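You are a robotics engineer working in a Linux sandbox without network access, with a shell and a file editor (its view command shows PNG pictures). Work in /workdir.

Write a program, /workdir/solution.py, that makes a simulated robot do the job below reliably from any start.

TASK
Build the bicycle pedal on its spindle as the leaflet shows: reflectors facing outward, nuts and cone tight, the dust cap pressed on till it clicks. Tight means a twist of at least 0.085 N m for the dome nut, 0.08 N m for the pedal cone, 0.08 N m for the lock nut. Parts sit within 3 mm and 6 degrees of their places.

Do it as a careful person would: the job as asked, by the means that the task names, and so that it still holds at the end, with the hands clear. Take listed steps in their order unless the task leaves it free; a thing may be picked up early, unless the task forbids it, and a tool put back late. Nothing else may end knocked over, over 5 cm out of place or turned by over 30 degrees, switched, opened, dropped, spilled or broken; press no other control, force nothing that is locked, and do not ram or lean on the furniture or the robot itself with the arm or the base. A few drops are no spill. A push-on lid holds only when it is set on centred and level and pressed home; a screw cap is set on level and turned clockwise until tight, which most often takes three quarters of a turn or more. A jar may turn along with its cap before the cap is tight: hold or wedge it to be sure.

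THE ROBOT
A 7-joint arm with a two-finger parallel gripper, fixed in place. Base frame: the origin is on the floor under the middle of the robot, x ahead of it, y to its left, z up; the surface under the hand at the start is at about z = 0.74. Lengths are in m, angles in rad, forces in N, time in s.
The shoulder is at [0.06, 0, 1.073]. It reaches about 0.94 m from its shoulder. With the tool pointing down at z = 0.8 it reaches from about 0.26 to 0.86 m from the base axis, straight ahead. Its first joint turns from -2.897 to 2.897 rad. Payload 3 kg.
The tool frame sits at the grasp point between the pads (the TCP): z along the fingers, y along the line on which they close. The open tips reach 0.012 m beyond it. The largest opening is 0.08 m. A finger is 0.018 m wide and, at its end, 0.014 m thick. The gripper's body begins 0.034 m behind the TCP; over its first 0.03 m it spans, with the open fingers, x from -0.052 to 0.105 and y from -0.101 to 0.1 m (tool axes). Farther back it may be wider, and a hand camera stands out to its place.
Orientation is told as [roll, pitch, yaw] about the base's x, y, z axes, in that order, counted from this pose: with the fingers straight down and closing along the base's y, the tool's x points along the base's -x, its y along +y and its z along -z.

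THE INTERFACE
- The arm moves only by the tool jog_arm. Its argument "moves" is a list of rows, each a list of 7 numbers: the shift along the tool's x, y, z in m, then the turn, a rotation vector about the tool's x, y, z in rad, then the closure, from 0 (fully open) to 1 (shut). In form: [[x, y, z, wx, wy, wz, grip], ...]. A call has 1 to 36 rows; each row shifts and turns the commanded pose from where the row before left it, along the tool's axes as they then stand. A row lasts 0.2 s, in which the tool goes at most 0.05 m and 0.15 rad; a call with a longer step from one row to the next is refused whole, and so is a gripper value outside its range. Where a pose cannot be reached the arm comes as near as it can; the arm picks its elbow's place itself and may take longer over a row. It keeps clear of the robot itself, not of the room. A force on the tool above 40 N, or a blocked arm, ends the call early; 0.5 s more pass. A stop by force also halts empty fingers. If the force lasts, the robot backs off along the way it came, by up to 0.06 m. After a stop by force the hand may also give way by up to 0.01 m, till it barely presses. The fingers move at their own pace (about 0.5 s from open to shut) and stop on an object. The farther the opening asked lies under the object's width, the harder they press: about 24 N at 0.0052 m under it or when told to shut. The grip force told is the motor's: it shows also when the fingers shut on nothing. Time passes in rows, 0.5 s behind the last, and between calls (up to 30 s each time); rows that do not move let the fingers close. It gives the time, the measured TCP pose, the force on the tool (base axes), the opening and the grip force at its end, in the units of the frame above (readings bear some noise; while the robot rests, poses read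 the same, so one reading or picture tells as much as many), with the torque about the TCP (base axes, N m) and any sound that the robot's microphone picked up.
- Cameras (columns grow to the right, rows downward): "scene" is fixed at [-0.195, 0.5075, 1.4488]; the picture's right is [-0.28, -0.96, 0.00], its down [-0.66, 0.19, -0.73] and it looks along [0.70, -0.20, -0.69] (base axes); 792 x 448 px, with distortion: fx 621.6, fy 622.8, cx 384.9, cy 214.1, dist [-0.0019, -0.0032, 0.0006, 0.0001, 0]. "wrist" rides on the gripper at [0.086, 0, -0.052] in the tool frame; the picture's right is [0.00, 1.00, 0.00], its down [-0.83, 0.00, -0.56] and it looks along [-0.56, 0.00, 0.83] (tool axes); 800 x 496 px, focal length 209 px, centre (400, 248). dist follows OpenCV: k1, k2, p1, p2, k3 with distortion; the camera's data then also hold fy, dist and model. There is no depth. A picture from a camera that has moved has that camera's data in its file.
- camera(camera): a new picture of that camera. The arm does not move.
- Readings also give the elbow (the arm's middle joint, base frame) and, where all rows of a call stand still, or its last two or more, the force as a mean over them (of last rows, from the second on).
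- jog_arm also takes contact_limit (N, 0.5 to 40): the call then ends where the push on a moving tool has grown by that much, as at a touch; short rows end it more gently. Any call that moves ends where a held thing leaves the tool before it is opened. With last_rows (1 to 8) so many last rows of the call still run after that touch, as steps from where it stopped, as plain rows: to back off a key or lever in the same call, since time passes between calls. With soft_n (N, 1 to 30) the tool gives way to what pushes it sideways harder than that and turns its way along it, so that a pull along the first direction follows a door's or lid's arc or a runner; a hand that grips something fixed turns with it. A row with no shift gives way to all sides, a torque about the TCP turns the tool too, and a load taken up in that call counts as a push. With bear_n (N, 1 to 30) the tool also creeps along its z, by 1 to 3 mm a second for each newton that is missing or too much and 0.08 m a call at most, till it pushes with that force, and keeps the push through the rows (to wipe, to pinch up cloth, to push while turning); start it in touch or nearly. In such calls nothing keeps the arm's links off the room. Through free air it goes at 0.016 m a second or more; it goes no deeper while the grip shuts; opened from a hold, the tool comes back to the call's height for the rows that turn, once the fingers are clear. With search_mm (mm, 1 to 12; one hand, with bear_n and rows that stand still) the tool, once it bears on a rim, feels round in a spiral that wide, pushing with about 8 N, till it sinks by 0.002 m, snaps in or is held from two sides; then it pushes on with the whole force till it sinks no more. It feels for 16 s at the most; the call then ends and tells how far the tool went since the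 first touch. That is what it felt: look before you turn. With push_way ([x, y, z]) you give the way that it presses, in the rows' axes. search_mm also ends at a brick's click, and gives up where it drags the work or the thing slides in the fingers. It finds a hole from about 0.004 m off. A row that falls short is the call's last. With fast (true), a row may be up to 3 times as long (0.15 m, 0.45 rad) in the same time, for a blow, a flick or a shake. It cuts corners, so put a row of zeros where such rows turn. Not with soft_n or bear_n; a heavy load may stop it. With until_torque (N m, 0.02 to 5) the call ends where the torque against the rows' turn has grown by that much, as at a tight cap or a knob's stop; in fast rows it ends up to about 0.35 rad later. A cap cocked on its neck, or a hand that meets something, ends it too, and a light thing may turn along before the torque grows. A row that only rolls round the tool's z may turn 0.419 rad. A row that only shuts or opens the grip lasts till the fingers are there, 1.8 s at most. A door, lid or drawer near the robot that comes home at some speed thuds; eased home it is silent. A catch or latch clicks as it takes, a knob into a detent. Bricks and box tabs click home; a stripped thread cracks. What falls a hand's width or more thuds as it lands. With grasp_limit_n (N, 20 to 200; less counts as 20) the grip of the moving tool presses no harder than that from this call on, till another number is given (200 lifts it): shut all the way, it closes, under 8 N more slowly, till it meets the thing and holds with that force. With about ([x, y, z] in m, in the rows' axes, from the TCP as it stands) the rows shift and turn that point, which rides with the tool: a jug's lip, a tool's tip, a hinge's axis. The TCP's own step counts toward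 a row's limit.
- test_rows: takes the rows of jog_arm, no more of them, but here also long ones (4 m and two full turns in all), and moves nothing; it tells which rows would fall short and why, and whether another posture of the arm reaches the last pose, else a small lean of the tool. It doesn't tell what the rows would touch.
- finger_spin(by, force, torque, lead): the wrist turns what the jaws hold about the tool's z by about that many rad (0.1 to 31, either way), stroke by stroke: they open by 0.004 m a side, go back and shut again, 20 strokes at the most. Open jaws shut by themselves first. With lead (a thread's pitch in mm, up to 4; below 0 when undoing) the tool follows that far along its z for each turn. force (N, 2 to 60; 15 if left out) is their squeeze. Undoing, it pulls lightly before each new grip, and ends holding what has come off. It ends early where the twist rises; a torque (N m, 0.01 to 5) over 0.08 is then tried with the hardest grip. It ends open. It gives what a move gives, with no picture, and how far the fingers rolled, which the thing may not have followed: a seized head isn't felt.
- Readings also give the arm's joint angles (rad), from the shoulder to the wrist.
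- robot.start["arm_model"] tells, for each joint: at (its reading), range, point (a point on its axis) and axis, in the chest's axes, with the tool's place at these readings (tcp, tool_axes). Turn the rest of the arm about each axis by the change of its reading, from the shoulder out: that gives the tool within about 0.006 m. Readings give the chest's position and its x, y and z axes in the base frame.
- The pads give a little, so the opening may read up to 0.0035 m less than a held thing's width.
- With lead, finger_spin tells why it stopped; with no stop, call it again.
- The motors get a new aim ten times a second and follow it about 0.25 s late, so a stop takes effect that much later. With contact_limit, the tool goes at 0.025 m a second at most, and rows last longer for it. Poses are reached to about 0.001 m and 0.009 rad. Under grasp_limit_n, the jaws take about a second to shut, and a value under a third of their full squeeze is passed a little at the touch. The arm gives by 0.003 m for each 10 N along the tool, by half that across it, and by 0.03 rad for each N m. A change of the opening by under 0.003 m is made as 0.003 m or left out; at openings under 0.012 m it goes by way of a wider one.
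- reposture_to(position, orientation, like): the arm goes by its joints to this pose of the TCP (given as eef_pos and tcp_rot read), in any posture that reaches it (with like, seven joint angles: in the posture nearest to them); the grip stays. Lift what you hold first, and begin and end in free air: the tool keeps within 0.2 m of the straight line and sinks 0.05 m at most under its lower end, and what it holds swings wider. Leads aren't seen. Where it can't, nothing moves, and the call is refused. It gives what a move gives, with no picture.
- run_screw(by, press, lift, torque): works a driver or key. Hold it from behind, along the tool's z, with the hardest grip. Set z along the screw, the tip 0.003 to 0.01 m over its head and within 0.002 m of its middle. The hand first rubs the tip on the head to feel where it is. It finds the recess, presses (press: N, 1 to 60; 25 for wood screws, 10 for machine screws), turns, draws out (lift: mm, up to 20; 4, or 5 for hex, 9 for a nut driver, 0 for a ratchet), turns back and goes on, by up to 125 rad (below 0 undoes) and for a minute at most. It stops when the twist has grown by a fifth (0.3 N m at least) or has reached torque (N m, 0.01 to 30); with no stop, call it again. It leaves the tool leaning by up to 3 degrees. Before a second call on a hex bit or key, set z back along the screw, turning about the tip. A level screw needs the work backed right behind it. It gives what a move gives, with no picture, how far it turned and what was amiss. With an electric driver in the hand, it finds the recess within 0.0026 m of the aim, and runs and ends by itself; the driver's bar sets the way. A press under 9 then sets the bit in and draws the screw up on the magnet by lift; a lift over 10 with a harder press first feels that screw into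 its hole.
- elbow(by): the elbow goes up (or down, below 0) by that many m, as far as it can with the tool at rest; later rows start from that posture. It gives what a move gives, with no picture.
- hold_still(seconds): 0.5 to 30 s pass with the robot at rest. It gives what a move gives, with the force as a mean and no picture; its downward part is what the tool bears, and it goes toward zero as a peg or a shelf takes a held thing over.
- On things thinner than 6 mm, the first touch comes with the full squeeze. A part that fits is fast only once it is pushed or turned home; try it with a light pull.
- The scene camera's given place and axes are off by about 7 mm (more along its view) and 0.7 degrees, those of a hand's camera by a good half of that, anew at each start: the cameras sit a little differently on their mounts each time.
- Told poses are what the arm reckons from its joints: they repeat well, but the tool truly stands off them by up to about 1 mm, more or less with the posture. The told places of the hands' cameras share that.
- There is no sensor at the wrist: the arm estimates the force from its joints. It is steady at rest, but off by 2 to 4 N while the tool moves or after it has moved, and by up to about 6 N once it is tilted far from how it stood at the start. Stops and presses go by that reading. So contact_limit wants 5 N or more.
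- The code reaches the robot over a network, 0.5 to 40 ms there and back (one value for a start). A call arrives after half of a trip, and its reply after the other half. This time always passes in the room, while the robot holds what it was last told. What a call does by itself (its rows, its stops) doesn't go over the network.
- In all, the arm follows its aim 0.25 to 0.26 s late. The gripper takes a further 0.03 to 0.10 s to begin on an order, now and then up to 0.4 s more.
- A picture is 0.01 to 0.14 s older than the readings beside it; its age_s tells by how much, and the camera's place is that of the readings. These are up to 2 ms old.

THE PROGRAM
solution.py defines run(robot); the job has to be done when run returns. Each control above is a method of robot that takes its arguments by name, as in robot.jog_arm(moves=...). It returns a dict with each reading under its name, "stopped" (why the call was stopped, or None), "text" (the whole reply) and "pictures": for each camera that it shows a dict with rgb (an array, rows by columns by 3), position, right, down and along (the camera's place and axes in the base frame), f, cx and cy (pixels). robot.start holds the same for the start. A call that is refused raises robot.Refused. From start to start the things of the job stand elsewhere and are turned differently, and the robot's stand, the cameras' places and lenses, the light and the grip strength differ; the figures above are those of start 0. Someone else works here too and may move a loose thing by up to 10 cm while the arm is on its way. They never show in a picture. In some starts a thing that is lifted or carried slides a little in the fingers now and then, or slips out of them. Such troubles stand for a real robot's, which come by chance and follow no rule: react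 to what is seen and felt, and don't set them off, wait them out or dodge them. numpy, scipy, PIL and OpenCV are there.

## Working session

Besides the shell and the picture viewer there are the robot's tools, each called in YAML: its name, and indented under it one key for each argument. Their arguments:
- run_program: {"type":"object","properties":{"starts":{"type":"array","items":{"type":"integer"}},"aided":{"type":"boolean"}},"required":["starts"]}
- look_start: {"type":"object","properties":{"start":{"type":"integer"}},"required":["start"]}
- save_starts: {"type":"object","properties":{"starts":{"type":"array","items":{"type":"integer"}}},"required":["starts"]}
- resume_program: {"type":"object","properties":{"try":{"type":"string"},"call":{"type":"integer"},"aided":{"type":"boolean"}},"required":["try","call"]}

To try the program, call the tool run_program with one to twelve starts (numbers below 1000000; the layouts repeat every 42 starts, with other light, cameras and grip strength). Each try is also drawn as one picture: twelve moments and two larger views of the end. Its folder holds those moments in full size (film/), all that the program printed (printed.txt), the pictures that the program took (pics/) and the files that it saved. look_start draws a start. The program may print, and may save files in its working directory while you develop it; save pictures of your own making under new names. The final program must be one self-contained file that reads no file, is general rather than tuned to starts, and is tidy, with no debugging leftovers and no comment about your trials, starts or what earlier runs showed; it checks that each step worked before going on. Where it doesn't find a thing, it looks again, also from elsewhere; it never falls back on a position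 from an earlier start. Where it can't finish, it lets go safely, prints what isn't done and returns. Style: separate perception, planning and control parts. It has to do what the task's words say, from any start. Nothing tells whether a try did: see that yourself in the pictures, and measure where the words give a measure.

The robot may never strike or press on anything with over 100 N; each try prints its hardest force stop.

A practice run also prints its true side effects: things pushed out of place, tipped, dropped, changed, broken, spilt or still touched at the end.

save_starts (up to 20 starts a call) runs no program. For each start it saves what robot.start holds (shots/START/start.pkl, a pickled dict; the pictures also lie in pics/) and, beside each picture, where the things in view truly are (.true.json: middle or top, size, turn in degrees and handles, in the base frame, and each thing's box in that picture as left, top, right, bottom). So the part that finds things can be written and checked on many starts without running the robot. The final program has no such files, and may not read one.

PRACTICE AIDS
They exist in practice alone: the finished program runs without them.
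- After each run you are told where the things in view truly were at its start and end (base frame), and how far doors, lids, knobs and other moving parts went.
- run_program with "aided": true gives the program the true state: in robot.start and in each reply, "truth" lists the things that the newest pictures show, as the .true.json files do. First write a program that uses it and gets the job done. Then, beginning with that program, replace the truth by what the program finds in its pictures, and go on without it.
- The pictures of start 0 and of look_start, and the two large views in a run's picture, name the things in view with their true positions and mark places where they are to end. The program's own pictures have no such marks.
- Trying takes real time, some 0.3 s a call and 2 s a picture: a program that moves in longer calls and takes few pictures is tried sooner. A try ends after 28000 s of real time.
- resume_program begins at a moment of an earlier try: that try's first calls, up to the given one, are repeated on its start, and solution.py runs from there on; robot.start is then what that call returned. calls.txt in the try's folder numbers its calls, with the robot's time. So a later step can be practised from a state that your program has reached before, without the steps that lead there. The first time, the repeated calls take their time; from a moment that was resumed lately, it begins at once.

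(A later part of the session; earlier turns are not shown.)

```bash
cd /workdir; cat src/c_search.py
```

```text
TABLE_RGB = np.array([101, 130, 110], np.float32)
SOFTNESS = (0.05, 0.05, 0.12)
# Ranges of redness, yellowness and brightness, in a picture that is balanced on the green of the table.
COLOURS = {
    "table": [((-0.34, -0.14), (0.07, 0.27), (0.4, 1.7))],
    "steel": [((-0.11, 0.07), (-0.07, 0.11), (0.76, 9))],
    "black": [((-0.25, 0.15), (-0.07, 0.25), (-1, 0.38)), ((-0.11, 0.08), (-0.06, 0.11), (-1, 0.8))],
    "dark steel": [((-0.25, 0.15), (-0.07, 0.25), (-1, 0.42)), ((-0.11, 0.08), (-0.08, 0.11), (-1, 1.1))],
    "blue": [((-0.2, -0.03), (-0.28, -0.06), (0.2, 0.9))],
    "wood": [((0.13, 0.37), (0.16, 0.44), (0.35, 1.7))],
    "brass": [((-0.08, 0.33), (0.4, 1.0), (0.2, 9))],
    "pale brass": [((0.0, 0.15), (0.04, 0.42), (0.85, 9))],
    "orange": [((0.38, 1.5), (0.3, 1.2), (0.2, 9))],
}


def table_rgb(views):
    pixels = np.concatenate([view.image[::3, ::3].reshape(-1, 3) for view in views])
    red, green, blue = (pixels + np.float32(4)).T
    greenish = pixels[(green > 1.13 * red) & (green > 1.1 * blue)]
    return np.median(greenish, axis=0).astype(np.float32) if len(greenish) > 100 else TABLE_RGB


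def colour_map(image, colour):
    """How surely each pixel of a balanced picture has that colour (0 to 1)."""
    red, green, blue = cv2.split(image)
    level = (red + green + blue) / 3
    features = (red - green) / (level + 12), (green - blue) / (level + 12), level / float(TABLE_RGB.mean())
    return np.max([np.min([np.minimum(value - low, high - value) / soft + 0.5
                           for value, (low, high), soft in zip(features, ranges, SOFTNESS)], axis=0)
                   for ranges in COLOURS[colour]], axis=0).clip(0, 1)


def grid(centre, radius, step):
    span = np.arange(-radius, radius + step / 2, step)
    return np.stack([*np.meshgrid(span, span, indexing="ij"), np.zeros((len(span),) * 2)], -1) + centre


def blurred(level, spread):
    return cv2.GaussianBlur(level, (0, 0), spread)


def peaks(points, level, least):
    found = (level == cv2.dilate(level, np.ones((7, 7)))) & (level > least)
    return points[found][np.argsort(-level[found])]


class Evidence:
    """Views that are asked together which colour a point in the room has. Screens are left out of them."""

    def __init__(self, views, screens=()):
        self.views = views
        self.clear = [1 - view.silhouettes(screens) for view in views]
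        self.gains = {mounted: TABLE_RGB / table_rgb([view for view in views if bool(view.hand) == mounted])
                      for mounted in {bool(view.hand) for view in views}}
        self.maps = {}

    def readings(self, colour, points):
        """For each view, how surely a table of points has the colour, and how well the view shows them."""
        if colour not in self.maps:
            maps = (colour_map(view.image * self.gains[bool(view.hand)], colour) for view in self.views)
            self.maps[colour] = [np.dstack([255 * sure * clear, 255 * clear]).astype(np.uint8)
                                 for sure, clear in zip(maps, self.clear)]
        points = points.astype(np.float32)
        for view, layers in zip(self.views, self.maps[colour]):
            local = cv2.transform(points, inv(view.camera)[:3])
            depth = local[..., 2].clip(min=1)
            columns, rows = (local[..., i] / depth * float(view.focal[i]) + float(view.centre[i]) for i in (0, 1))
            sure, shown = cv2.split(cv2.remap(layers, columns, rows, cv2.INTER_LINEAR) / np.float32(255))
            yield sure, shown, float(view.focal[0]) / depth.clip(min=150)

    def share(self, colour, points):
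        """The share of the views that show the points in the colour; sharper views count more."""
        total, weight = 0, 0.05
        for sure, shown, sharpness in self.readings(colour, points):
            total, weight = total + sure * sharpness, weight + shown * sharpness
        return total / weight

    def ever(self, colour, points):
        """How surely any one view shows the points in the colour."""
        return np.max([sure * (sharpness > 0.3) for sure, _, sharpness in self.readings(colour, points)], axis=0)

    def patches(self, colour, points, least):
        """Those points of a grid where a patch some four steps wide has the colour, the surest first."""
        return peaks(points, blurred(self.share(colour, points) ** 2, 1.2), least)

    def match(self, pattern, poses):
        """How well a pattern of (points, colour, weight) fits at each of the poses."""
        return sum(weight * (self.share(colour, points @ poses[:, :3, :3].swapaxes(1, 2) + poses[:, None, :3, 3])
                             ** 2).mean(1) for points, colour, weight in pattern)

    def search(self, pattern, centre, radius, yaws, rounds=3):
        """The best upright pose of a pattern near centre, and its match."""
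        yaws, step = np.array(yaws, float), radius / 3
        spread = np.ptp(yaws) / max(len(yaws) - 1, 1)
        for _ in range(rounds):
            places = grid(centre, radius, step).reshape(-1, 3)
            poses = np.repeat([turn(z=yaw) for yaw in yaws], len(places), axis=0)
            poses[:, :3, 3] = np.tile(places, (len(yaws), 1))
            scores = self.match(pattern, poses)
            best = poses[scores.argmax()]
            centre, radius, step, spread = best[:3, 3], step, step / 2, spread / 2
            yaws = np.unique(yaw_of(best) + spread * np.arange(-2, 3))
        return best, scores.max()

    def tumble(self, pattern, pose, count=240):
        """The best pose of a pattern near a given one, however it may lean, and its match."""
        random, poses, middle = np.random.default_rng(0), pose[None], pattern[0][0].mean(0)
        for spread in 0.75 ** np.arange(9):
            steps = np.tile(np.eye(4), (count, 1, 1))
            steps[:, :3, :3] = Rotation.from_rotvec(random.normal(0, 0.3 * spread, (count, 3))).as_matrix()
            steps[:, :3, 3] = middle - steps[:, :3, :3] @ middle + random.normal(0, 6 * spread, (count, 3))
            poses = np.r_[poses, np.resize(poses, steps.shape) @ steps]
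            scores = self.match(pattern, poses)
            poses = poses[np.argsort(-scores)[:12]]
        return poses[0], scores.max()


def probes(shape, pose, near, far, count=70, tops_only=False):
    """Points over the ground whose distance from a shape lies in a range; inside, it is below zero."""
    corners = carry(pose, shape.skeleton)
    low, high = corners.min(0) - max(far, 0), corners.max(0) + max(far, 0)
    points = np.random.default_rng(0).uniform(np.r_[low[:2], max(low[2], 0)], high, (40000, 3))
    distances = shape.distance(carry(inv(pose), points))
    points = points[(distances > near) & (distances < far)]
    if tops_only:
        points = points[shape.distance(carry(inv(pose), points + [0, 0, 2.5])) > 0]
    return points[:count]


def rim(corners, margin, z=0.0, count=12):
    """Points round a rectangle, a margin outside it."""
    corners = corners + margin * np.sign(corners - corners.mean(0))
    points = np.concatenate([np.linspace(a, b, count, endpoint=False) for a, b in zip(corners, np.roll(corners, 1, 0))])
    return np.c_[points, np.full(len(points), z)]


def stand_pattern():
    return [(probes(STAND, np.eye(4), -2, -0.5, tops_only=True), "blue", 0.5), (rim(STAND_BASE, -5, 7), "blue", 0.5),
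            (rim(STAND_BASE, 8), "blue", -1.0), (rim(STAND_BASE, 12), "table", 0.3)]


def tray_pattern():
    pattern = [(rim(TRAY_BOARD, -7, 9.5), "wood", 0.7), (rim(TRAY_BOARD, 8), "wood", -0.7)]
    for kind, place in TRAY_PLACES[2:]:
        pattern.append((probes(kind.shape, place, -9, -0.5, 30), kind.colour, 0.3))
    return pattern


def leaflet_pattern():
    across, up = np.meshgrid(np.linspace(-202, 202, 16), [0.03, 0.2, 0.5, 0.8, 0.97])
    sheet = np.c_[across.ravel(), 165 * up.ravel(), 265 * up.ravel()]
    front = np.c_[across[0], np.full(16, -10), np.zeros(16)]
    sides = np.array([[222 * side, y, 0] for side in SIDES for y in (-10, 0, 10, 20)])
    return [(sheet, "steel", 0.3), (sheet[:16], "steel", 0.3), (sheet, "table", -1.0), (sheet[:16], "table", -0.5),
            (front, "table", 0.4), (sides, "table", 0.3)]


STAND_PATTERN, TRAY_PATTERN, LEAFLET_PATTERN = stand_pattern(), tray_pattern(), leaflet_pattern()


def on_table(point):
    return np.array([point[0], point[1], TABLE_Z])


def is_ground(shape, pose):
    """Whether other things can come to rest on this one."""
    return shape in (STAND, TRAY, PLATE) and pose[2, 3] < TABLE_Z + 30


def on_ground(points, things):
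    """The points, set down on the table or on whichever of the things is ground."""
    points, tops = points * [1, 1, 0], np.full(points.shape[:-1], TABLE_Z)
    for shape, pose in things:
        if is_ground(shape, pose):
            tops = np.maximum(tops, -shape.first_hit(carry(inv(pose), points), -pose[2, :3]))
    return points + tops.clip(max=TABLE_Z + 28.6)[..., None] * [0, 0, 1]


def table_top(evidence, centre):
    """The table's top round centre, as a slab without the corners that lie beyond the arm's reach."""
    points = grid(on_table(centre), 650, 10)
    green = (evidence.share("table", points) > 0.5) & (norm(points - on_table(SHOULDER), axis=-1) < 1000)
    labels = cv2.connectedComponents(cv2.morphologyEx(green.astype(np.uint8), cv2.MORPH_OPEN, np.ones((3, 3))))[1]
    largest = points[labels == 1 + np.bincount(labels[labels > 0] - 1).argmax()]
    return Shape().solid(cv2.convexHull(largest[:, :2].astype(np.float32))[:, 0].astype(float), 0, 2 * TABLE_Z)


def find_work(evidence, centre, radius):
    """The poses of the pedal's tray, within a radius of centre, and of the stand beside it; or None."""
    seeds = evidence.patches("wood", grid(on_table(centre) + [0, 0, 10], radius, 20), 0.1)[:8]
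    tray, match = best_of(evidence.search(TRAY_PATTERN, on_table(seed), 75, ALL_ROUND, 4) for seed in seeds)
    if match < 0.55:
        return None
    seeds = evidence.patches("blue", grid(on_table(tray[:3, 3]) + [0, 0, 12], 330, 12.5), 0.05)[:5]
    stand, match = best_of(evidence.search(STAND_PATTERN, on_table(seed), 30, ALL_ROUND[:12], 4) for seed in seeds)
    return (tray, stand) if match > 0.45 else None


def refined(evidence, pattern, pose):
    return evidence.search(pattern, pose[:3, 3], 12, yaw_of(pose) + np.arange(-2, 3) * 0.04)[0]


def follow_tray(tray, views):
    """The tray's pose: as it was, unless the views bear out another one much better."""
    rough = Evidence(views).search(TRAY_PATTERN, tray[:3, 3], 120, yaw_of(tray) + np.arange(-4, 5) * 0.15, 5)[0]
    poses = [fit_pose(TRAY, guess, views, ON_TABLE, COARSE) for guess in (tray, rough)]
    pose, score = best_of((pose, agreement(TRAY, pose, views)) for pose in poses)
    return pose if score > max(0.3, agreement(TRAY, tray, views) + 0.15) else tray


def find_leaflet(evidence, stand):
    """The leaflet stands behind the work and faces the robot."""
    yaws = bearing_of(stand[:3, 3]) - pi / 2 + np.arange(-9, 10) * pi / 18
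    seeds = grid(stand[:3, 3], 280, 140).reshape(-1, 3)
    rough = sorted((evidence.search(LEAFLET_PATTERN, seed, 60, yaws, 1) for seed in seeds), key=lambda pair: -pair[1])
    return best_of(evidence.search(LEAFLET_PATTERN, pose[:3, 3], 45, yaw_of(pose) + np.arange(-2, 3) * 0.08, 4)
                   for pose, _ in rough[:3])[0]


def own_points(kind, pose):
    """Points that have a part's colour from wherever they are seen. Upright steel faces only mirror the table."""
    points = probes(kind.shape, pose, -99, -0.8, 400, tops_only=kind.colour == "steel")
    return points[norm(carry(inv(pose), points)[:, :2], axis=1) > kind.bore][:70]


@lru_cache
def part_pattern(kind, rest):
    pose = kind.rests[rest]
    return [(own_points(kind, pose), kind.colour, 1.0), (probes(kind.shape, pose, 2, 5), kind.colour, -1.0)]


def surroundings(shape, pose, margin=9.0):
    """Points on the table a margin outside a shape's footprint."""
    footprint, ways = carry(pose, shape.skeleton)[:, :2], polygon(1, 32)
    return np.c_[footprint[(ways @ footprint.T).argmax(1)] + margin * ways, np.full(32, TABLE_Z)]


def lowest(shape, pose):
    return carry(pose, shape.skeleton)[:, 2].min()


def lookalikes(kind, pose):
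    """The poses in which a part fills about the same room, beginning with the given one."""
    middle = shift(*kind.shape.middle)
    spins = QUARTERS[::1 if kind is TREAD_KIND else 2] if kind.period == 2 * pi else (0,)
    poses = [pose @ middle @ turn(z=spin) @ inv(middle) for spin in spins]
    poses += [overturned(kind, other) for other in poses if kind.two_ended]
    return [shift(z=lowest(kind.shape, pose) - lowest(kind.shape, other)) @ other for other in poses]


def overturned(kind, pose):
    return pose @ shift(*kind.shape.middle) @ turn(x=pi) @ shift(*-kind.shape.middle)


@lru_cache
def ways_down(kind):
    """The directions, in a part's own axes, that may point down when it rests on level ground."""
    rests = [*kind.rests, *(overturned(kind, rest) for rest in kind.rests if kind.reversible)]
    return np.array([-(pose @ turn(z=spin))[2, :3] for rest in rests for pose in lookalikes(kind, rest)
                     for spin in np.arange(0, 2 * pi - 0.01, kind.period or 0.05)])


def laid_flat(kind, pose, things):
    """The nearest pose in which a part rests on level ground."""
    down, shape = -pose[2, :3], kind.shape
    way = ways_down(kind)[(ways_down(kind) @ down).argmax()]
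    axis = np.cross(way, down)
    swing = axis * np.arctan2(norm(axis), way @ down) / max(norm(axis), 1e-9)
    flat = pose @ shift(*shape.middle) @ turn(*swing) @ shift(*-shape.middle)
    return shift(z=on_ground(carry(flat, [shape.middle]), things)[0, 2] - lowest(shape, flat)) @ flat


def hollowness(kind, pose, views, screens):
    """Above zero if the views show a part's hollows where they should be, below zero if they show plain faces.

    A hollow is darker than the face beside it, or much lighter where the table shows through it.
    """
    local, total, weight = np.reshape(kind.hollows, (-1, 3)), 0.0, 4.0
    for view in views if len(local) else ():
        pixels = view.project(carry(pose, local))
        shown = view.frames(pixels) & ~kind.shape.hides(local, carry(inv(pose), view.eye))
        shown &= ~view.blocked(carry(pose, local), screens)
        level = sum(cv2.remap(view.image, (pixels + offset)[None].astype(np.float32), None, cv2.INTER_LINEAR)[0].mean(1)
                    for offset in polygon(0.7, 4)) + 10
        darker = (level[1::2] - level[::2]) / (level[1::2] + level[::2])
        distinct = shown[::2] * shown[1::2] * (norm(pixels[::2] - pixels[1::2], axis=1) / 4).clip(max=1)
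        total += distinct @ (np.maximum(darker, -darker - 0.15).clip(0, 0.3) - 0.13)
        weight += distinct.sum()
    return 2 * total / weight


def settle(kind, guesses, views, screens, restarts=ROUND_ABOUT):
    """The pose of a resting part that the nearest views bear out best, and its agreement with them.

    A part that is thought to be upright has to look much better upside down before that is believed.
    """
    def bonus(pose):
        faith = 0.12 if tilt_of(guesses[0]) < 0.5 else 0.03
        return hollowness(kind, pose, views, screens) + faith * (pose[:3, 2] @ guesses[0][:3, 2] > 0)

    marks = carry(guesses[0], [kind.shape.middle * [1, 1, level] for level in ((1, 0.3, 1.7) if kind.tall else (1,))])
    views = [view for view in views if view.frames(view.project(marks[0]), 8) and not all(view.blocked(marks, screens))]
    views = sorted(views, key=lambda view: norm(view.eye - marks[0]))[:4]
    if not views:
        return guesses[0], 0.0
    fit = partial(best_fit, kind.shape, views=views, things=screens, restarts=restarts, bonus=bonus,
                  pivot=shift(*kind.shape.middle))
    if abs(guesses[0][2, 2]) > 0.999:
        level = ON_TABLE * [1, 1, 1, 1, 1, 1 if kind.period else 1e-4]
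        return fit(guesses, sigma=[5, 5, 0.02, 0.01, 0.01, 0.15] if kind is REFLECTOR_KIND else level)
    pose, score = fit(guesses, sigma=[20, 20, 1.0, 0.05, 0.05, 0.5])
    flat = laid_flat(kind, pose, screens)
    if (norm(carry(flat, kind.shape.skeleton) - carry(pose, kind.shape.skeleton), axis=1).max() > 8
            or any(gap_between(kind.shape, flat, *screen) < -2 for screen in screens)):
        return pose, score
    flat, flat_score = fit([flat], sigma=ON_TABLE)
    note('  flat %.2f free %.2f' % (flat_score, score))  #D
    return (flat, flat_score) if flat_score > score - 0.12 else (pose, score)


def search_near(evidence, kind, rest, seed):
    """Where a part's pattern fits best, resting in that way on the level of the seed; and its match."""
    period = kind.period if rest == 0 else 2 * pi
    footprint = norm(carry(kind.rests[rest], kind.shape.skeleton)[:, :2], axis=1).max()
    yaws = np.arange(0, period - 0.01, pi / 12) if period else [0]
    return evidence.search(part_pattern(kind, rest), seed, 0.8 * footprint, yaws, 4)


def standing_sightings(evidence, kind, seeds, screens):
    """(pose, merit) of whatever may be a part of that kind, upright on the bare table."""
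    for seed in seeds:
        pose, match = search_near(evidence, kind, 0, on_table(seed))
        around = surroundings(kind.shape, pose)
        covered = np.any([shape.distance(carry(inv(at), around + [0, 0, 2])) < 5 for shape, at in screens], axis=0)
        bare = np.maximum(evidence.ever("table", around[None])[0], covered).mean()
        if match > 0.2 and bare > 0.55:
            guesses = [guess for guess in lookalikes(kind, pose) if tilt_of(guess) < 1]
            pose, score = settle(kind, guesses, evidence.views, screens, ROUND_ABOUT[::3])
            yield pose, match + score - 0.6 * (1 - bare)


def find_parts(views, parts, centre, table, screens):
    """Gives each of the loose parts the best sighting of its kind, if there is a convincing one."""
    evidence, found = Evidence(views, screens), []
    for kind in dict.fromkeys(part.kind for part in parts if part.lost):
        seeds = evidence.patches(kind.colour, grid(on_table(centre) + [0, 0, 5], 520, 3), 0.1)
        if len(seeds):
            bare = evidence.share("table", seeds[:, None] + np.c_[polygon(32, 16), [-5] * 16]).mean(1)
            seeds = seeds[(bare > 0.25) & (table.distance(seeds) < 0)]
        found += [(kind, *sighting) for sighting in standing_sightings(evidence, kind, seeds, screens)]
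    taken = []
    for kind, pose, merit in sorted(found, key=lambda sighting: -sighting[2]):
        part = next((part for part in parts if part.lost and part.kind is kind), None)
        middle = carry(pose, kind.shape.middle)
        if merit > CONVINCING and part and all(shape.distance(carry(inv(at), middle)) > 4 for shape, at in taken):
            part.pose, part.lost = pose, False
            taken.append((kind.shape, pose))
            note('found', kind.name, ps(pose), '%.2f' % merit)  #D


def fresh_patches(evidence, earlier, kind, ground, table):
    """Places over a grid on the ground where a part's colour shows that was not there earlier, the surest first."""
    levels = [evidence.share(kind.colour, points) ** 2 * (1 - earlier.share(kind.colour, points))
              for points in (ground + [0, 0, 4], ground + [0, 0, 18])]
    level = np.max([blurred(level, kind.width / 12) - 1.5 * blurred(level, kind.width / 3) for level in levels], axis=0)
    return peaks(ground, level * (table.distance(ground) < 5), 0.03)


def can_rest(kind, pose, things):
    """Whether a part could stay in a pose: about flat on the ground, or leaning on something and held up from below."""
    shape, flat = kind.shape, laid_flat(kind, pose, things)
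    if norm(rotvec(inv(flat) @ pose)) < 0.35 and abs(lowest(shape, flat) - lowest(shape, pose)) < 6:
        return True
    gaps, sunk = (np.array([gap_between(shape, at, *thing) for thing in things]) for at in (pose, shift(z=-6) @ pose))
    return any(gaps < 6) and (lowest(shape, pose) < TABLE_Z + 6 or any(sunk < gaps.clip(max=2) - 1.5))


def stray_sightings(evidence, earlier, kind, seeds, table, screens):
    """(pose, merit) of whatever may be a part of that kind, fallen anyhow. What was there earlier does not count."""
    def fresh(rest, pose, match):
        return match - max(0, earlier.match(part_pattern(kind, rest), pose[None])[0]), rest, pose

    def best_distinct(options):
        kept = []
        for match, rest, pose in sorted(options, key=lambda option: -option[0]):
            distinct = all(rest != other or norm((pose - at)[:2, 3]) > 8 for _, other, at in kept)
            if distinct and match > 0.1 and table.distance(pose[:3, 3]) < 0:
                kept.append((match, rest, pose))
        return kept[:5]

    level = [fresh(rest, *search_near(evidence, kind, rest, seed)) for seed in seeds for rest in range(len(kind.rests))]
    leaning = [fresh(rest, *evidence.tumble(part_pattern(kind, rest), pose)) for _, rest, pose in level]
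    for options, doubt in ((level, 0), (leaning, 0.12)):
        for match, rest, pose in best_distinct(options):
            spins = np.arange(6 if rest and kind.shape.radius < 30 else 1) * pi / 6
            guesses = [guess for spin in spins for guess in lookalikes(kind, pose @ turn(z=spin) @ kind.rests[rest])]
            pose, score = settle(kind, guesses, evidence.views, screens, ROUND_ABOUT[::3])
            note('  lead', kind.name, rest, doubt, carry(pose, kind.shape.middle).round(), 'tilt %.0f %.2f %.2f' % (np.degrees(tilt_of(pose)), match, score), can_rest(kind, pose, screens))  #D
            merit = match + score - doubt - 0.3 * (not can_rest(kind, pose, screens))
            yield overturned(kind, pose) if kind.reversible and pose[2, 2] < 0 else pose, merit


def stowed_sighting(part, tray, views, screens):
    """The pose of a part if it is at its place in the tray, and the merit of that. A fair match there is no chance."""
    pose, score = settle(part.kind, [tray @ part.place], views, screens)
    merit = score + Evidence(views).match(part_pattern(part.kind, 0), pose[None])[0]
    return pose, merit + 0.4 * (merit > 0.7)


SEEN, SEATED = 0.42, 0.6                        # of agreements
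LIKELY, CONVINCING, CERTAIN = 0.6, 0.85, 1.1    # of merits
FRAME_PLAY = np.array([0.7, 0.7, 0.3, 0.008, 0.008, 0.04])


def hold_at_rest(kind, pose, view, screens):
    """The pose, in the tool frame, of a part that the jaws have just closed on, centred and perhaps squared."""
    axis = kind.shape.middle * [0, 0, 1]
    centred = view.tool @ shift(y=-pinch(kind.shape, inv(view.tool) @ pose)[1]) @ inv(view.tool) @ pose
    guesses = [centred]
    if kind.period and abs(pose[2, 2]) > 0.95:
        askew = wrap(heading_of(view.tool) - yaw_of(pose), pi / 3 if kind is LOCK_NUT_KIND else pi / 2)
        guesses.append(centred @ turn(z=askew * np.sign(pose[2, 2])))
    axes = turn(z=heading_of(view.tool))[:3, :3]
    rocking = 0.02 if kind is REFLECTOR_KIND and pose[2, 2] > 0.95 else 0.002
    sigma = [1.5, 0.3, 0.02, 0.005, rocking, 0.1 if kind.period else 1e-4]
    seen, score = best_fit(kind.shape, guesses, [view], sigma, screens, np.outer(np.arange(-5, 6), axes[:, 0]),
                           axes=axes, pivot=shift(*axis))
    seen = seen if score > 0.3 else guesses[-1]
    note('  at rest: off', (inv(view.tool) @ pose)[:2, 3].round(1), 'change', (inv(view.tool) @ (seen - centred))[:3, 3].round(2), np.degrees(rotvec(seen @ inv(centred))).round(1), '%.2f' % score)  #D
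    return inv(view.tool) @ seen


def hold_in_flight(kind, hold, view, screens):
    """The hold anew: in the fingers a part may slide down, and a long one may swing between them."""
    long = kind.tall or kind is PLATE_KIND
    sigma = [0.15 + 2 * abs(view.tool[2, 0]), 0.15, 2.0, 0.005, 0.03 if long else 0.005, 0.04 if kind.period else 1e-4]
    guesses = [view.tool @ shift(z=4 + slide) @ turn(y=swing) @ shift(z=-4) @ hold
               for slide in np.arange(0, 9, 1.5) for swing in ((0, -0.1, 0.1) if long else (0,))]
    how = dict(things=screens, axes=view.tool[:3, :3], pivot=shift(*carry(inv(hold), [0, 0, 4])))
    kept = fit_pose(kind.shape, view.tool @ hold, [view], sigma, **how)
    seen, score = best_fit(kind.shape, guesses, [view], sigma, **how)
    seen = seen if score > agreement(kind.shape, kept, [view], screens) + 0.04 else kept
    note('  in flight: change', (inv(view.tool) @ seen - hold)[:3, 3].round(2), np.degrees(rotvec(inv(view.tool) @ seen @ inv(hold))).round(1), '%.2f %.2f <- %.2f' % (score, agreement(kind.shape, kept, [view]), agreement(kind.shape, view.tool @ hold, [view])))  #D
    return inv(view.tool) @ seen


def colour_shares(evidence, colour, points, screens=()):
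    """For each view, the share of those points that are in plain sight which have the colour."""
    shares = []
    for view, (sure, _, _) in zip(evidence.views, evidence.readings(colour, points[None])):
        free = ~view.blocked(points, screens)
        shares.append(sure[0] @ free / max(free.sum(), 5))
    return np.array(shares)


def fit_seated_reflector(seat, evidence):
    """Little of a reflector shows in its slot, so the colour over the slot tells how high it stands."""
    top = np.array([[x, y, 57.5] for x in (0, 1.5, 3) for y in (-3, 0, 3)])
    shares = np.array([colour_shares(evidence, "orange", carry(seat, top + [0, 0, rise])) for rise in range(30)])
    note('  orange', shares[0].round(2), np.round(shares.min(1)[:14:2], 2))  #D
    rise = max(0, np.argmax(np.r_[shares.min(1), 0] < 0.5) - 9)
    return seat @ shift(z=rise), 1.3 * np.sqrt(np.sort(shares[0])[-2:].prod())


def fit_seated(kind, seat, views, screens):
    """The pose of a part that is in its seat, or askew or stuck over it; and how surely it is there (0 to 1)."""
    def colouring(pose):
        return colour_shares(evidence, kind.colour, carry(pose, points), screens)

    evidence, points = Evidence(views), own_points(kind, np.eye(4))
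    if kind is REFLECTOR_KIND:
        return fit_seated_reflector(seat, evidence)
    if kind is RACE_KIND:       # the next part takes it along, so anywhere well down the spindle will do
        rises = np.arange(0, TABLE_Z + SPINDLE_TIP - seat[2, 3] - 15, 3)
        return seat, min(1, 10 * max(colouring(seat @ shift(z=rise)).min() for rise in rises))
    spins = {TREAD_KIND: np.arange(-4, 5) * 0.14, LOCK_NUT_KIND: np.arange(4) * pi / 12}.get(kind, (0,))
    sigma = [0.4, 0.4, 1.0, 0.005, 0.005, 0.08 if kind.period else 1e-4]
    fit = partial(best_fit, kind.shape, views=views, sigma=sigma, things=screens)
    down = fit([seat @ turn(z=spin) for spin in spins])
    stuck = fit([seat @ upright(0, 0, rise, spin) for rise in np.arange(2, 13, 2) for spin in spins[::2]])
    pose, score = stuck if stuck[1] > down[1] + 0.05 else down
    note('  edges %.2f %.2f' % (down[1], stuck[1]), colouring(pose).round(2))  #D
    return pose, (score + min(1, colouring(pose).mean() / 0.7)) / 2
```

```bash
cd /workdir; cat src/g_job.py; sed -n 125,140p src/f_workshop.py
```

```text
# ======================================================================================
# The leaflet's steps
# ======================================================================================

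STROKE = pi / 3
ALONG = (0, pi)
FRAME_Z, TREAD_Z, PLATE_Z = 38.5, 3.1, 71.0


@dataclass(eq=False)
class Step:
    name: str
    kind: Kind
    seat: np.ndarray        # where the part belongs, counted from its carrier
    carrier: "Step"         # the step whose part takes it; None for the stand
    entry: float            # how far over its seat the part first meets the spindle, a rod or the slot
    stop: float             # how far over its seat it is let go, or meets its thread
    headings: tuple = ()    # for a part that is round or a nut: those of the hand that keep clear of the rest
    pitch: float = 0.0      # of its thread
    twist: float = 0.0      # N m to which it is tightened
    part: Part = None
    attempts: int = 0
    fast: bool = False      # the nut has been tightened, or the cap pressed home


def leaflet_steps():
    sides, turning = (turn(), turn(z=pi)), tuple(heading + STROKE / 2 for heading in ALONG)
    frame = Step("frame", FRAME_KIND, shift(z=FRAME_Z), None, 104.5, 0)
    treads = [Step("tread", TREAD_KIND, side @ shift(ROD_X, 0, TREAD_Z), frame, 80, 0) for side in sides]
    return [
        Step("lower ball race", RACE_KIND, shift(z=36.5), None, 106.5, 75.5, ALL_ROUND),
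        frame,
        *treads,
        *(Step("reflector", REFLECTOR_KIND, shift(9.7, 0, 8), tread, 60, 19) for tread in treads),
        Step("end plate", PLATE_KIND, shift(z=PLATE_Z), frame, 33.5, 0),
        *(Step("dome nut", DOME_KIND, side @ shift(ROD_X, 0, PLATE_Z + 4), frame, 8, 5.5, turning, 0.8, 0.1)
          for side in sides),
        Step("upper ball race", RACE_KIND, shift(z=117.8), None, 25.2, 5, (-0.4, 0, 0.4, pi - 0.4, pi, pi + 0.4)),
        Step("cone", CONE_KIND, shift(z=123.1), None, 20, 4.5, turning, 1.0, 0.12),
        Step("lock nut", LOCK_NUT_KIND, shift(z=133.1), None, 10, 7, ALL_ROUND, 1.0, 0.15),
        Step("dust cap", CAP_KIND, shift(z=75.4), frame, 35, 3.5, ALL_ROUND),
    ]


class Assembly:
    """Builds the pedal."""

    def __init__(self, shop):
        self.shop, self.arm = shop, shop.arm
        self.to_do, self.done = leaflet_steps(), []

    @property
    def frame(self):
        return next(part for part in self.shop.parts if part.kind is FRAME_KIND)

    @property
    def treads(self):
        return [step for step in self.done if step.kind is TREAD_KIND]

    def seat_of(self, step):
        return (self.shop.stand if step.carrier is None else step.carrier.part.pose) @ step.seat

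    def best_seat(self, step, hold):
        """Of a part's equivalent poses in its seat, the one that suits the arm best with this hold; and its cost."""
        seat, options = self.seat_of(step), []
        if step.headings:
            spins = np.array(step.headings) - heading_of(inv(hold))
        else:
            spins = np.arange(0, 2 * pi - 0.01, step.kind.period)
        for spin in spins:
            tool = seat @ turn(z=spin) @ inv(hold)
            tools = [tool, tool @ turn(z=STROKE)] if step.pitch else [tool]
            if all(reachable(tool, 0) for tool in tools):
                options.append((max(map(twist_cost, tools)), seat @ turn(z=spin)))
        return min(options, key=lambda option: option[0], default=(np.inf, None))[::-1]

    # ---- Checking ----

    def inspect(self, count=2):
        """Views of the pedal from that many sides. The frame has some play, and what it carries goes with it."""
        shop, tools = self.shop, []
        hang = max([0] + [carry(hold, shape.skeleton)[:, 2].max() for shape, hold in shop.load()])
        for heading in np.arange(12) * pi / 6:
            tool = drawn_in(shop.stand @ tool_pose((0, 0, max(172, 160 + hang)), heading) @ shift(x=-15))
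            if reachable(tool) and heading % pi > 0.1 and (count > 2 or heading % (pi / 2) > 0.1):
                tools.append(tool)
        tools.sort(key=twist_of)
        now = twist_of(self.arm.aim)
        spans = [tools[first:first + 3 * count - 2:3] for first in range(len(tools))]
        spans = [span for span in spans if len(span) == max(map(len, spans))]
        chosen = min((way for span in spans for way in (span, span[::-1])), key=lambda way: abs(twist_of(way[0]) - now))
        views = [shop.look_from(tool) for tool in chosen]
        for top in [step for step in self.done if step.kind in (FRAME_KIND, PLATE_KIND)][-1:]:
            over = top.seat if top.carrier else np.eye(4)
            pose = fit_pose(top.kind.shape, self.frame.pose @ over, views, FRAME_PLAY, FINE, shop.screens(top.part))
            self.carry_along(self.frame, pose @ inv(over))
            note(' frame', ps(inv(self.shop.stand) @ self.frame.pose))  #D
        for step in self.treads:
            self.measure(step, views)
        return views

    def carry_along(self, part, pose):
        """Gives a part on the pedal a new pose, and those that it carries with it."""
        for step in self.done:
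            if step.carrier and step.carrier.part is part:
                self.carry_along(step.part, pose @ inv(part.pose) @ step.part.pose)
        part.pose = pose

    def measure(self, step, views):
        """Takes the pose of a part on the pedal anew. Returns whether it is seen there."""
        part, seat = step.part, self.seat_of(step)
        pose, score = fit_seated(part.kind, seat, views, self.shop.screens(part))
        note(' seen', step.name, ps(inv(seat) @ pose), '%.2f' % score)  #D
        if score > SEATED:
            self.carry_along(part, pose)
        return score > SEATED

    def offset(self, step):
        return inv(self.seat_of(step)) @ step.part.pose

    def review(self, step):
        """Looks at the pedal. Returns whether the step's part is on it; if it should be but is not, it is lost."""
        shop, part = self.shop, step.part
        views = self.inspect(3 if step.kind in (FRAME_KIND, TREAD_KIND) else 2)
        if shop.held is part or norm((part.pose - shop.stand)[:2, 3]) > 50:
            return False
        part.lost = not (self.measure(step, views) or self.measure(step, self.inspect(4)))
        return not part.lost

    def is_home(self, step):
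        """Pictures tell heights only roughly, so a part that stays where it is when worked on is given more leeway."""
        offset = self.offset(step)
        if (step.pitch or step.kind is CAP_KIND) and not step.fast:
            return False
        return norm(offset[:3, 3]) < min(1.1 + 0.5 * step.attempts, 2.8) and tilt_of(offset) < 0.07

    def askew(self, step):
        return abs(yaw_of(self.offset(step)))

    # ---- Fitting ----

    def line_up(self, goal):
        """Brings the held part to a pose, always by the same short way so that the joints' play repeats."""
        arm, hold = self.arm, self.shop.hold
        tool = goal @ inv(hold)
        run_in = carry(turn(z=bearing_of(goal[:3, 3])), [0, 2, 4])
        for _ in range(4):
            arm.move(shift(*run_in) @ tool, tool, tool, sync=False)
            miss = (goal - arm.measured @ hold)[:2, 3]
            if norm(miss) < 0.2:
                break
            tool = shift(*miss) @ tool
        note('  line', miss.round(2))  #D
        return tool

    def lower(self, tool, seat, step):
        """Lowers the held part till its stop or till it sticks, slowly where it may; returns how far over its seat."""
        left = (self.arm.measured @ self.shop.hold - seat)[2, 3]
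        while True:
            levels = [left]
            while levels[-1] > step.stop - 1:
                delicate = levels[-1] > step.entry - 5 or levels[-1] < step.stop + 9
                levels.append(levels[-1] - (1.2 if delicate else 3.5))
            self.arm.move(*(shift(z=level) @ tool for level in (*levels[1:-1], step.stop - 1)), contact_limit=7)
            before, left = left, (self.arm.measured @ self.shop.hold - seat)[2, 3]
            note('  lowered to', (self.arm.measured @ self.shop.hold - seat)[:3, 3].round(2), self.arm.force, bool(self.arm.reading['stopped']))  #D
            if left < step.stop + 1.2 or before - left < 1.2:
                return left

    def insert(self, step):
        """Threads the held part on as far as its stop; where it sticks, it is lifted a little and tried aside."""
        shop = self.shop
        seat, left = self.best_seat(step, shop.hold)[0], step.entry
        if seat is None:
            shop.put_down()
            raise Setback(f"the {step.name} cannot be fitted as it was held")
        shop.travel(shift(z=step.entry + 10) @ seat @ inv(shop.hold))
        shop.check_hold()
        tag(step.name + ' hover')  #D
        for hop in hops(step.kind):
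            rise = left + 1.5
            tool = shift(z=-rise) @ self.line_up(shift(z=rise) @ seat @ hop)
            if self.lower(tool, seat, step) > step.stop + 1.2:
                shop.check_hold()
            left = (self.arm.measured @ shop.hold - seat)[2, 3]
            if left < step.stop + 1.2:
                return
        raise Setback(f"the {step.name} sticks {left:.0f} mm over its seat")

    def feel_for_thread(self, step):
        """A nut that is upside down, which may not show, slides past the thread when it is pushed on."""
        arm, shop = self.arm, self.shop
        start = arm.aim
        arm.move(shift(z=2 - step.stop) @ start, shift(z=1 - step.stop) @ start, stride=1.2, contact_limit=7)
        note('  felt', (arm.measured @ shop.hold - self.seat_of(step))[:3, 3].round(1), arm.force)  #D
        if (arm.measured @ shop.hold - self.seat_of(step))[2, 3] < 0.4 * step.stop:
            shop.hold, step.part.pose = overturned(step.kind, shop.hold), overturned(step.kind, step.part.pose)
            raise Setback(f"the {step.name} is upside down")
        arm.move(start, sync=False)

    def fit(self, step):
        """Puts the held part on the pedal and lets go of it; a nut is screwed down, and the cap pressed on."""
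        step.fast = False
        self.insert(step)
        if step.kind is CAP_KIND:
            step.fast = self.arm.press(shift(z=-step.stop) @ self.arm.aim, 28)
        if step.kind in (CONE_KIND, LOCK_NUT_KIND):
            self.feel_for_thread(step)
        if step.pitch:
            self.arm.roll(STROKE)
        self.shop.release(8)
        if step.pitch:
            self.screw_down(step, step.stop)

    def hand_at(self, step, place):
        """A pose of the hand, fingers down, with the TCP at a place that is counted from the step's seat."""
        for grip in (tool_pose(place, heading) for heading in ALONG):
            seat = self.best_seat(step, inv(grip))[0]
            if seat is not None:
                return seat @ grip
        raise Setback(f"the hand cannot get at the {step.name}")

    def approach(self, tool, gap):
        """Lowers the hand, opened that wide, to a pose on the pedal."""
        self.shop.rise(TABLE_Z + 172)
        self.arm.jaws(gap)
        self.shop.travel(shift(z=max(20, TABLE_Z + 172 - tool[2, 3])) @ tool)

    def screw_down(self, step, rise):
        """Runs a nut down from that far over its seat, the last turns with an eye on the twist, and tightens it."""
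        arm, start = self.arm, self.hand_at(step, (0, 0, TIP + 2.3))
        arm.go(start)
        arm.strokes(round((rise / step.pitch - 2.3) * 2 * pi / STROKE), STROKE, start)
        stroke = partial(arm.spin, start, by=STROKE, lead=step.pitch)
        for _ in range(24):
            if stroke(torque=step.twist):
                stroke(torque=1.4 * step.twist)
                step.fast = stroke(torque=step.twist)
            if step.fast or arm.gap < step.kind.width + 3:
                return

    def square_up(self, step, lag):
        """Takes a tread by its outer end and turns it into line, and beyond that by the angle by which it lags.

        The frame goes along first, as far as its pegs let it.
        """
        error = yaw_of(self.offset(step))
        play = wrap(yaw_of(self.frame.pose) - yaw_of(self.shop.stand), pi) + np.sign(error) * 0.04
        goal = self.frame.pose @ turn(z=-play) @ step.seat @ turn(z=-np.sign(error) * lag)
        grip = min((tool_pose((16, 0, 61.5), heading) for heading in ALONG),
                   key=lambda grip: (not reachable(goal @ grip, 0), twist_cost(goal @ grip)))
        start = self.seat_of(step) @ turn(z=error) @ grip
        self.approach(start, 44)
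        self.arm.reach_down(start)
        self.arm.jaws(0)
        self.arm.move(goal @ grip, goal @ grip, sweep=0.03, sync=False)
        self.arm.jaws(36)

    def mend(self, step):
        """Works on a part that is on the pedal, but not home."""
        shop, kind = self.shop, step.kind
        rise = self.offset(step)[2, 3]
        note(' MEND', step.name, '%.1f' % rise)  #D
        if step.pitch:
            start = self.hand_at(step, (0, 0, TIP + 2.3))
            self.approach(start, kind.width + 8)
            self.arm.reach_down(start)
            if rise < 1:    # the twist of a nut that is tight already does not rise, so it is eased first
                self.arm.roll(STROKE)
                self.arm.strokes(3, -STROKE, self.arm.aim)
            self.screw_down(step, min(rise, step.stop))
            step.fast |= rise < 1 and step.attempts > 2     # not even the hardest grip moves it
        elif kind in (CAP_KIND, REFLECTOR_KIND):
            top = self.hand_at(step, (4 * (kind is REFLECTOR_KIND), 0, kind.shape.skeleton[:, 2].max() + TIP))
            self.approach(shift(z=rise) @ top, 0)
            self.arm.go(shift(z=rise + 8) @ top)
            self.arm.press(top, 36 if kind is CAP_KIND else 6)
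            step.fast = True
        else:
            tool = step.part.pose @ inv(self.seat_of(step)) @ self.hand_at(step, (0, 0, kind.grip_height))
            self.approach(tool, kind.width + 12)
            shop.grip(step.part, Grasp(tool, kind.width))
            self.fit(step)

    def attempt(self, step):
        """Takes a step up from whatever state the last attempt has left, and checks the outcome."""
        shop = self.shop
        step.attempts += 1
        on_pedal = step.attempts > 1 and self.review(step)
        if not (on_pedal and self.is_home(step)):
            if on_pedal:
                self.mend(step)
            else:
                shop.fetch(step.part)
                self.fit(step)
            shop.rise(TABLE_Z + 172)
            if not (self.review(step) and self.is_home(step)):
                raise Setback(f"the {step.name} is not in its place")

    def straighten(self, last_chance):
        """The treads can turn on their rods while the other parts are fitted. The cap will be in the way of them."""
        count, tolerance, lag = (4, 0.04, 0.03) if last_chance else (2, 0.17, 0.0)
        if last_chance:
            self.inspect(count)
        for _ in range(8):
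            worst = max(self.treads, key=self.askew, default=None)
            if worst is None or self.askew(worst) < tolerance:
                return
            note(' SQUARE %.1f lag %.1f' % (np.degrees(self.askew(worst)), np.degrees(lag)))  #D
            side = np.sign(yaw_of(self.offset(worst)))
            self.square_up(worst, lag)
            self.inspect(count)
            lag = np.clip(lag + side * yaw_of(self.offset(worst)), 0, 0.2)

    def choose_part(self, step):
        """Of the parts that are left for a step, the nearest of those that can be taken as they rest."""
        def trouble(part):
            return part.lost, not any(fitting_grasps(part, self.shop.room(part))), norm(part.pose[:2, 3])

        parts = [part for part in self.shop.parts if part.kind is step.kind and not part.fitted]
        for part in parts:
            part.use_cost = lambda hold: self.best_seat(step, hold)[1]
        return min(parts, key=trouble)

    def build(self):
        shop = self.shop
        while self.to_do:
            step = self.to_do[0]
            note('STEP', step.name)  #D
            shop.persist(partial(self.straighten, step.kind is CAP_KIND))
            step.part = self.choose_part(step)
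            inject(self, step)  #D
            shop.persist(partial(self.attempt, step))
            step.part.fitted = True
            self.done.append(self.to_do.pop(0))

    def faults(self):
        return ([f"the {step.name} is not fitted" for step in self.to_do]
                + [f"a tread stands {np.degrees(self.askew(step)):.0f} degrees askew"
                   for step in self.treads if self.askew(step) > np.radians(6)])


def run(robot):
    robot = Spy(robot)  #D
    shop = Workshop(Arm(robot))
    robot.arm = shop.arm  #D
    assembly = Assembly(shop)
    try:
        shop.persist(shop.survey, 3)
        shop.clear_the_way()
        assembly.build()
    except Exception as reason:     # whatever has gone wrong, the hand still has to let go safely
        print(f"Stopped: {reason}.")
        import traceback; note('EXC', traceback.format_exc())  #D
    finally:  #D
        dump()  #D
    shop.withdraw()
    faults = assembly.faults()
    print(f"Not done: {'; '.join(faults)}." if faults else "The pedal is built.")
            if part.stowed and (part.lost or self.tray is not before):
                pose, score = settle(part.kind, [self.tray @ part.place], views, self.screens(part))
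                note(' tray', ps(self.tray), part.kind.name, part.lost, '%.2f' % score)  #D
                if score > SEEN or not part.lost:
                    part.pose, part.lost = pose if score > SEEN else self.tray @ part.place, False

    def check_neighbours(self, views, place):
        """A falling part may knock others. Returns the loose parts round a place that are no longer where they were."""
        near = [part for part in self.loose_parts() if not part.stowed and norm(part.pose[:2, 3] - place[:2]) < 130]
        for part in near:
            pose, score = settle(part.kind, [part.pose], views, self.screens(part))
            note(' neighbour', part.kind.name, 'moved %.1f %.2f' % (norm((pose - part.pose)[:3, 3]), score))  #D
            part.pose, part.lost = pose if score > SEEN else part.pose, 0 < score <= SEEN
        return [part for part in near if part.lost]

    def leads(self, part, views, centre, radius):
```

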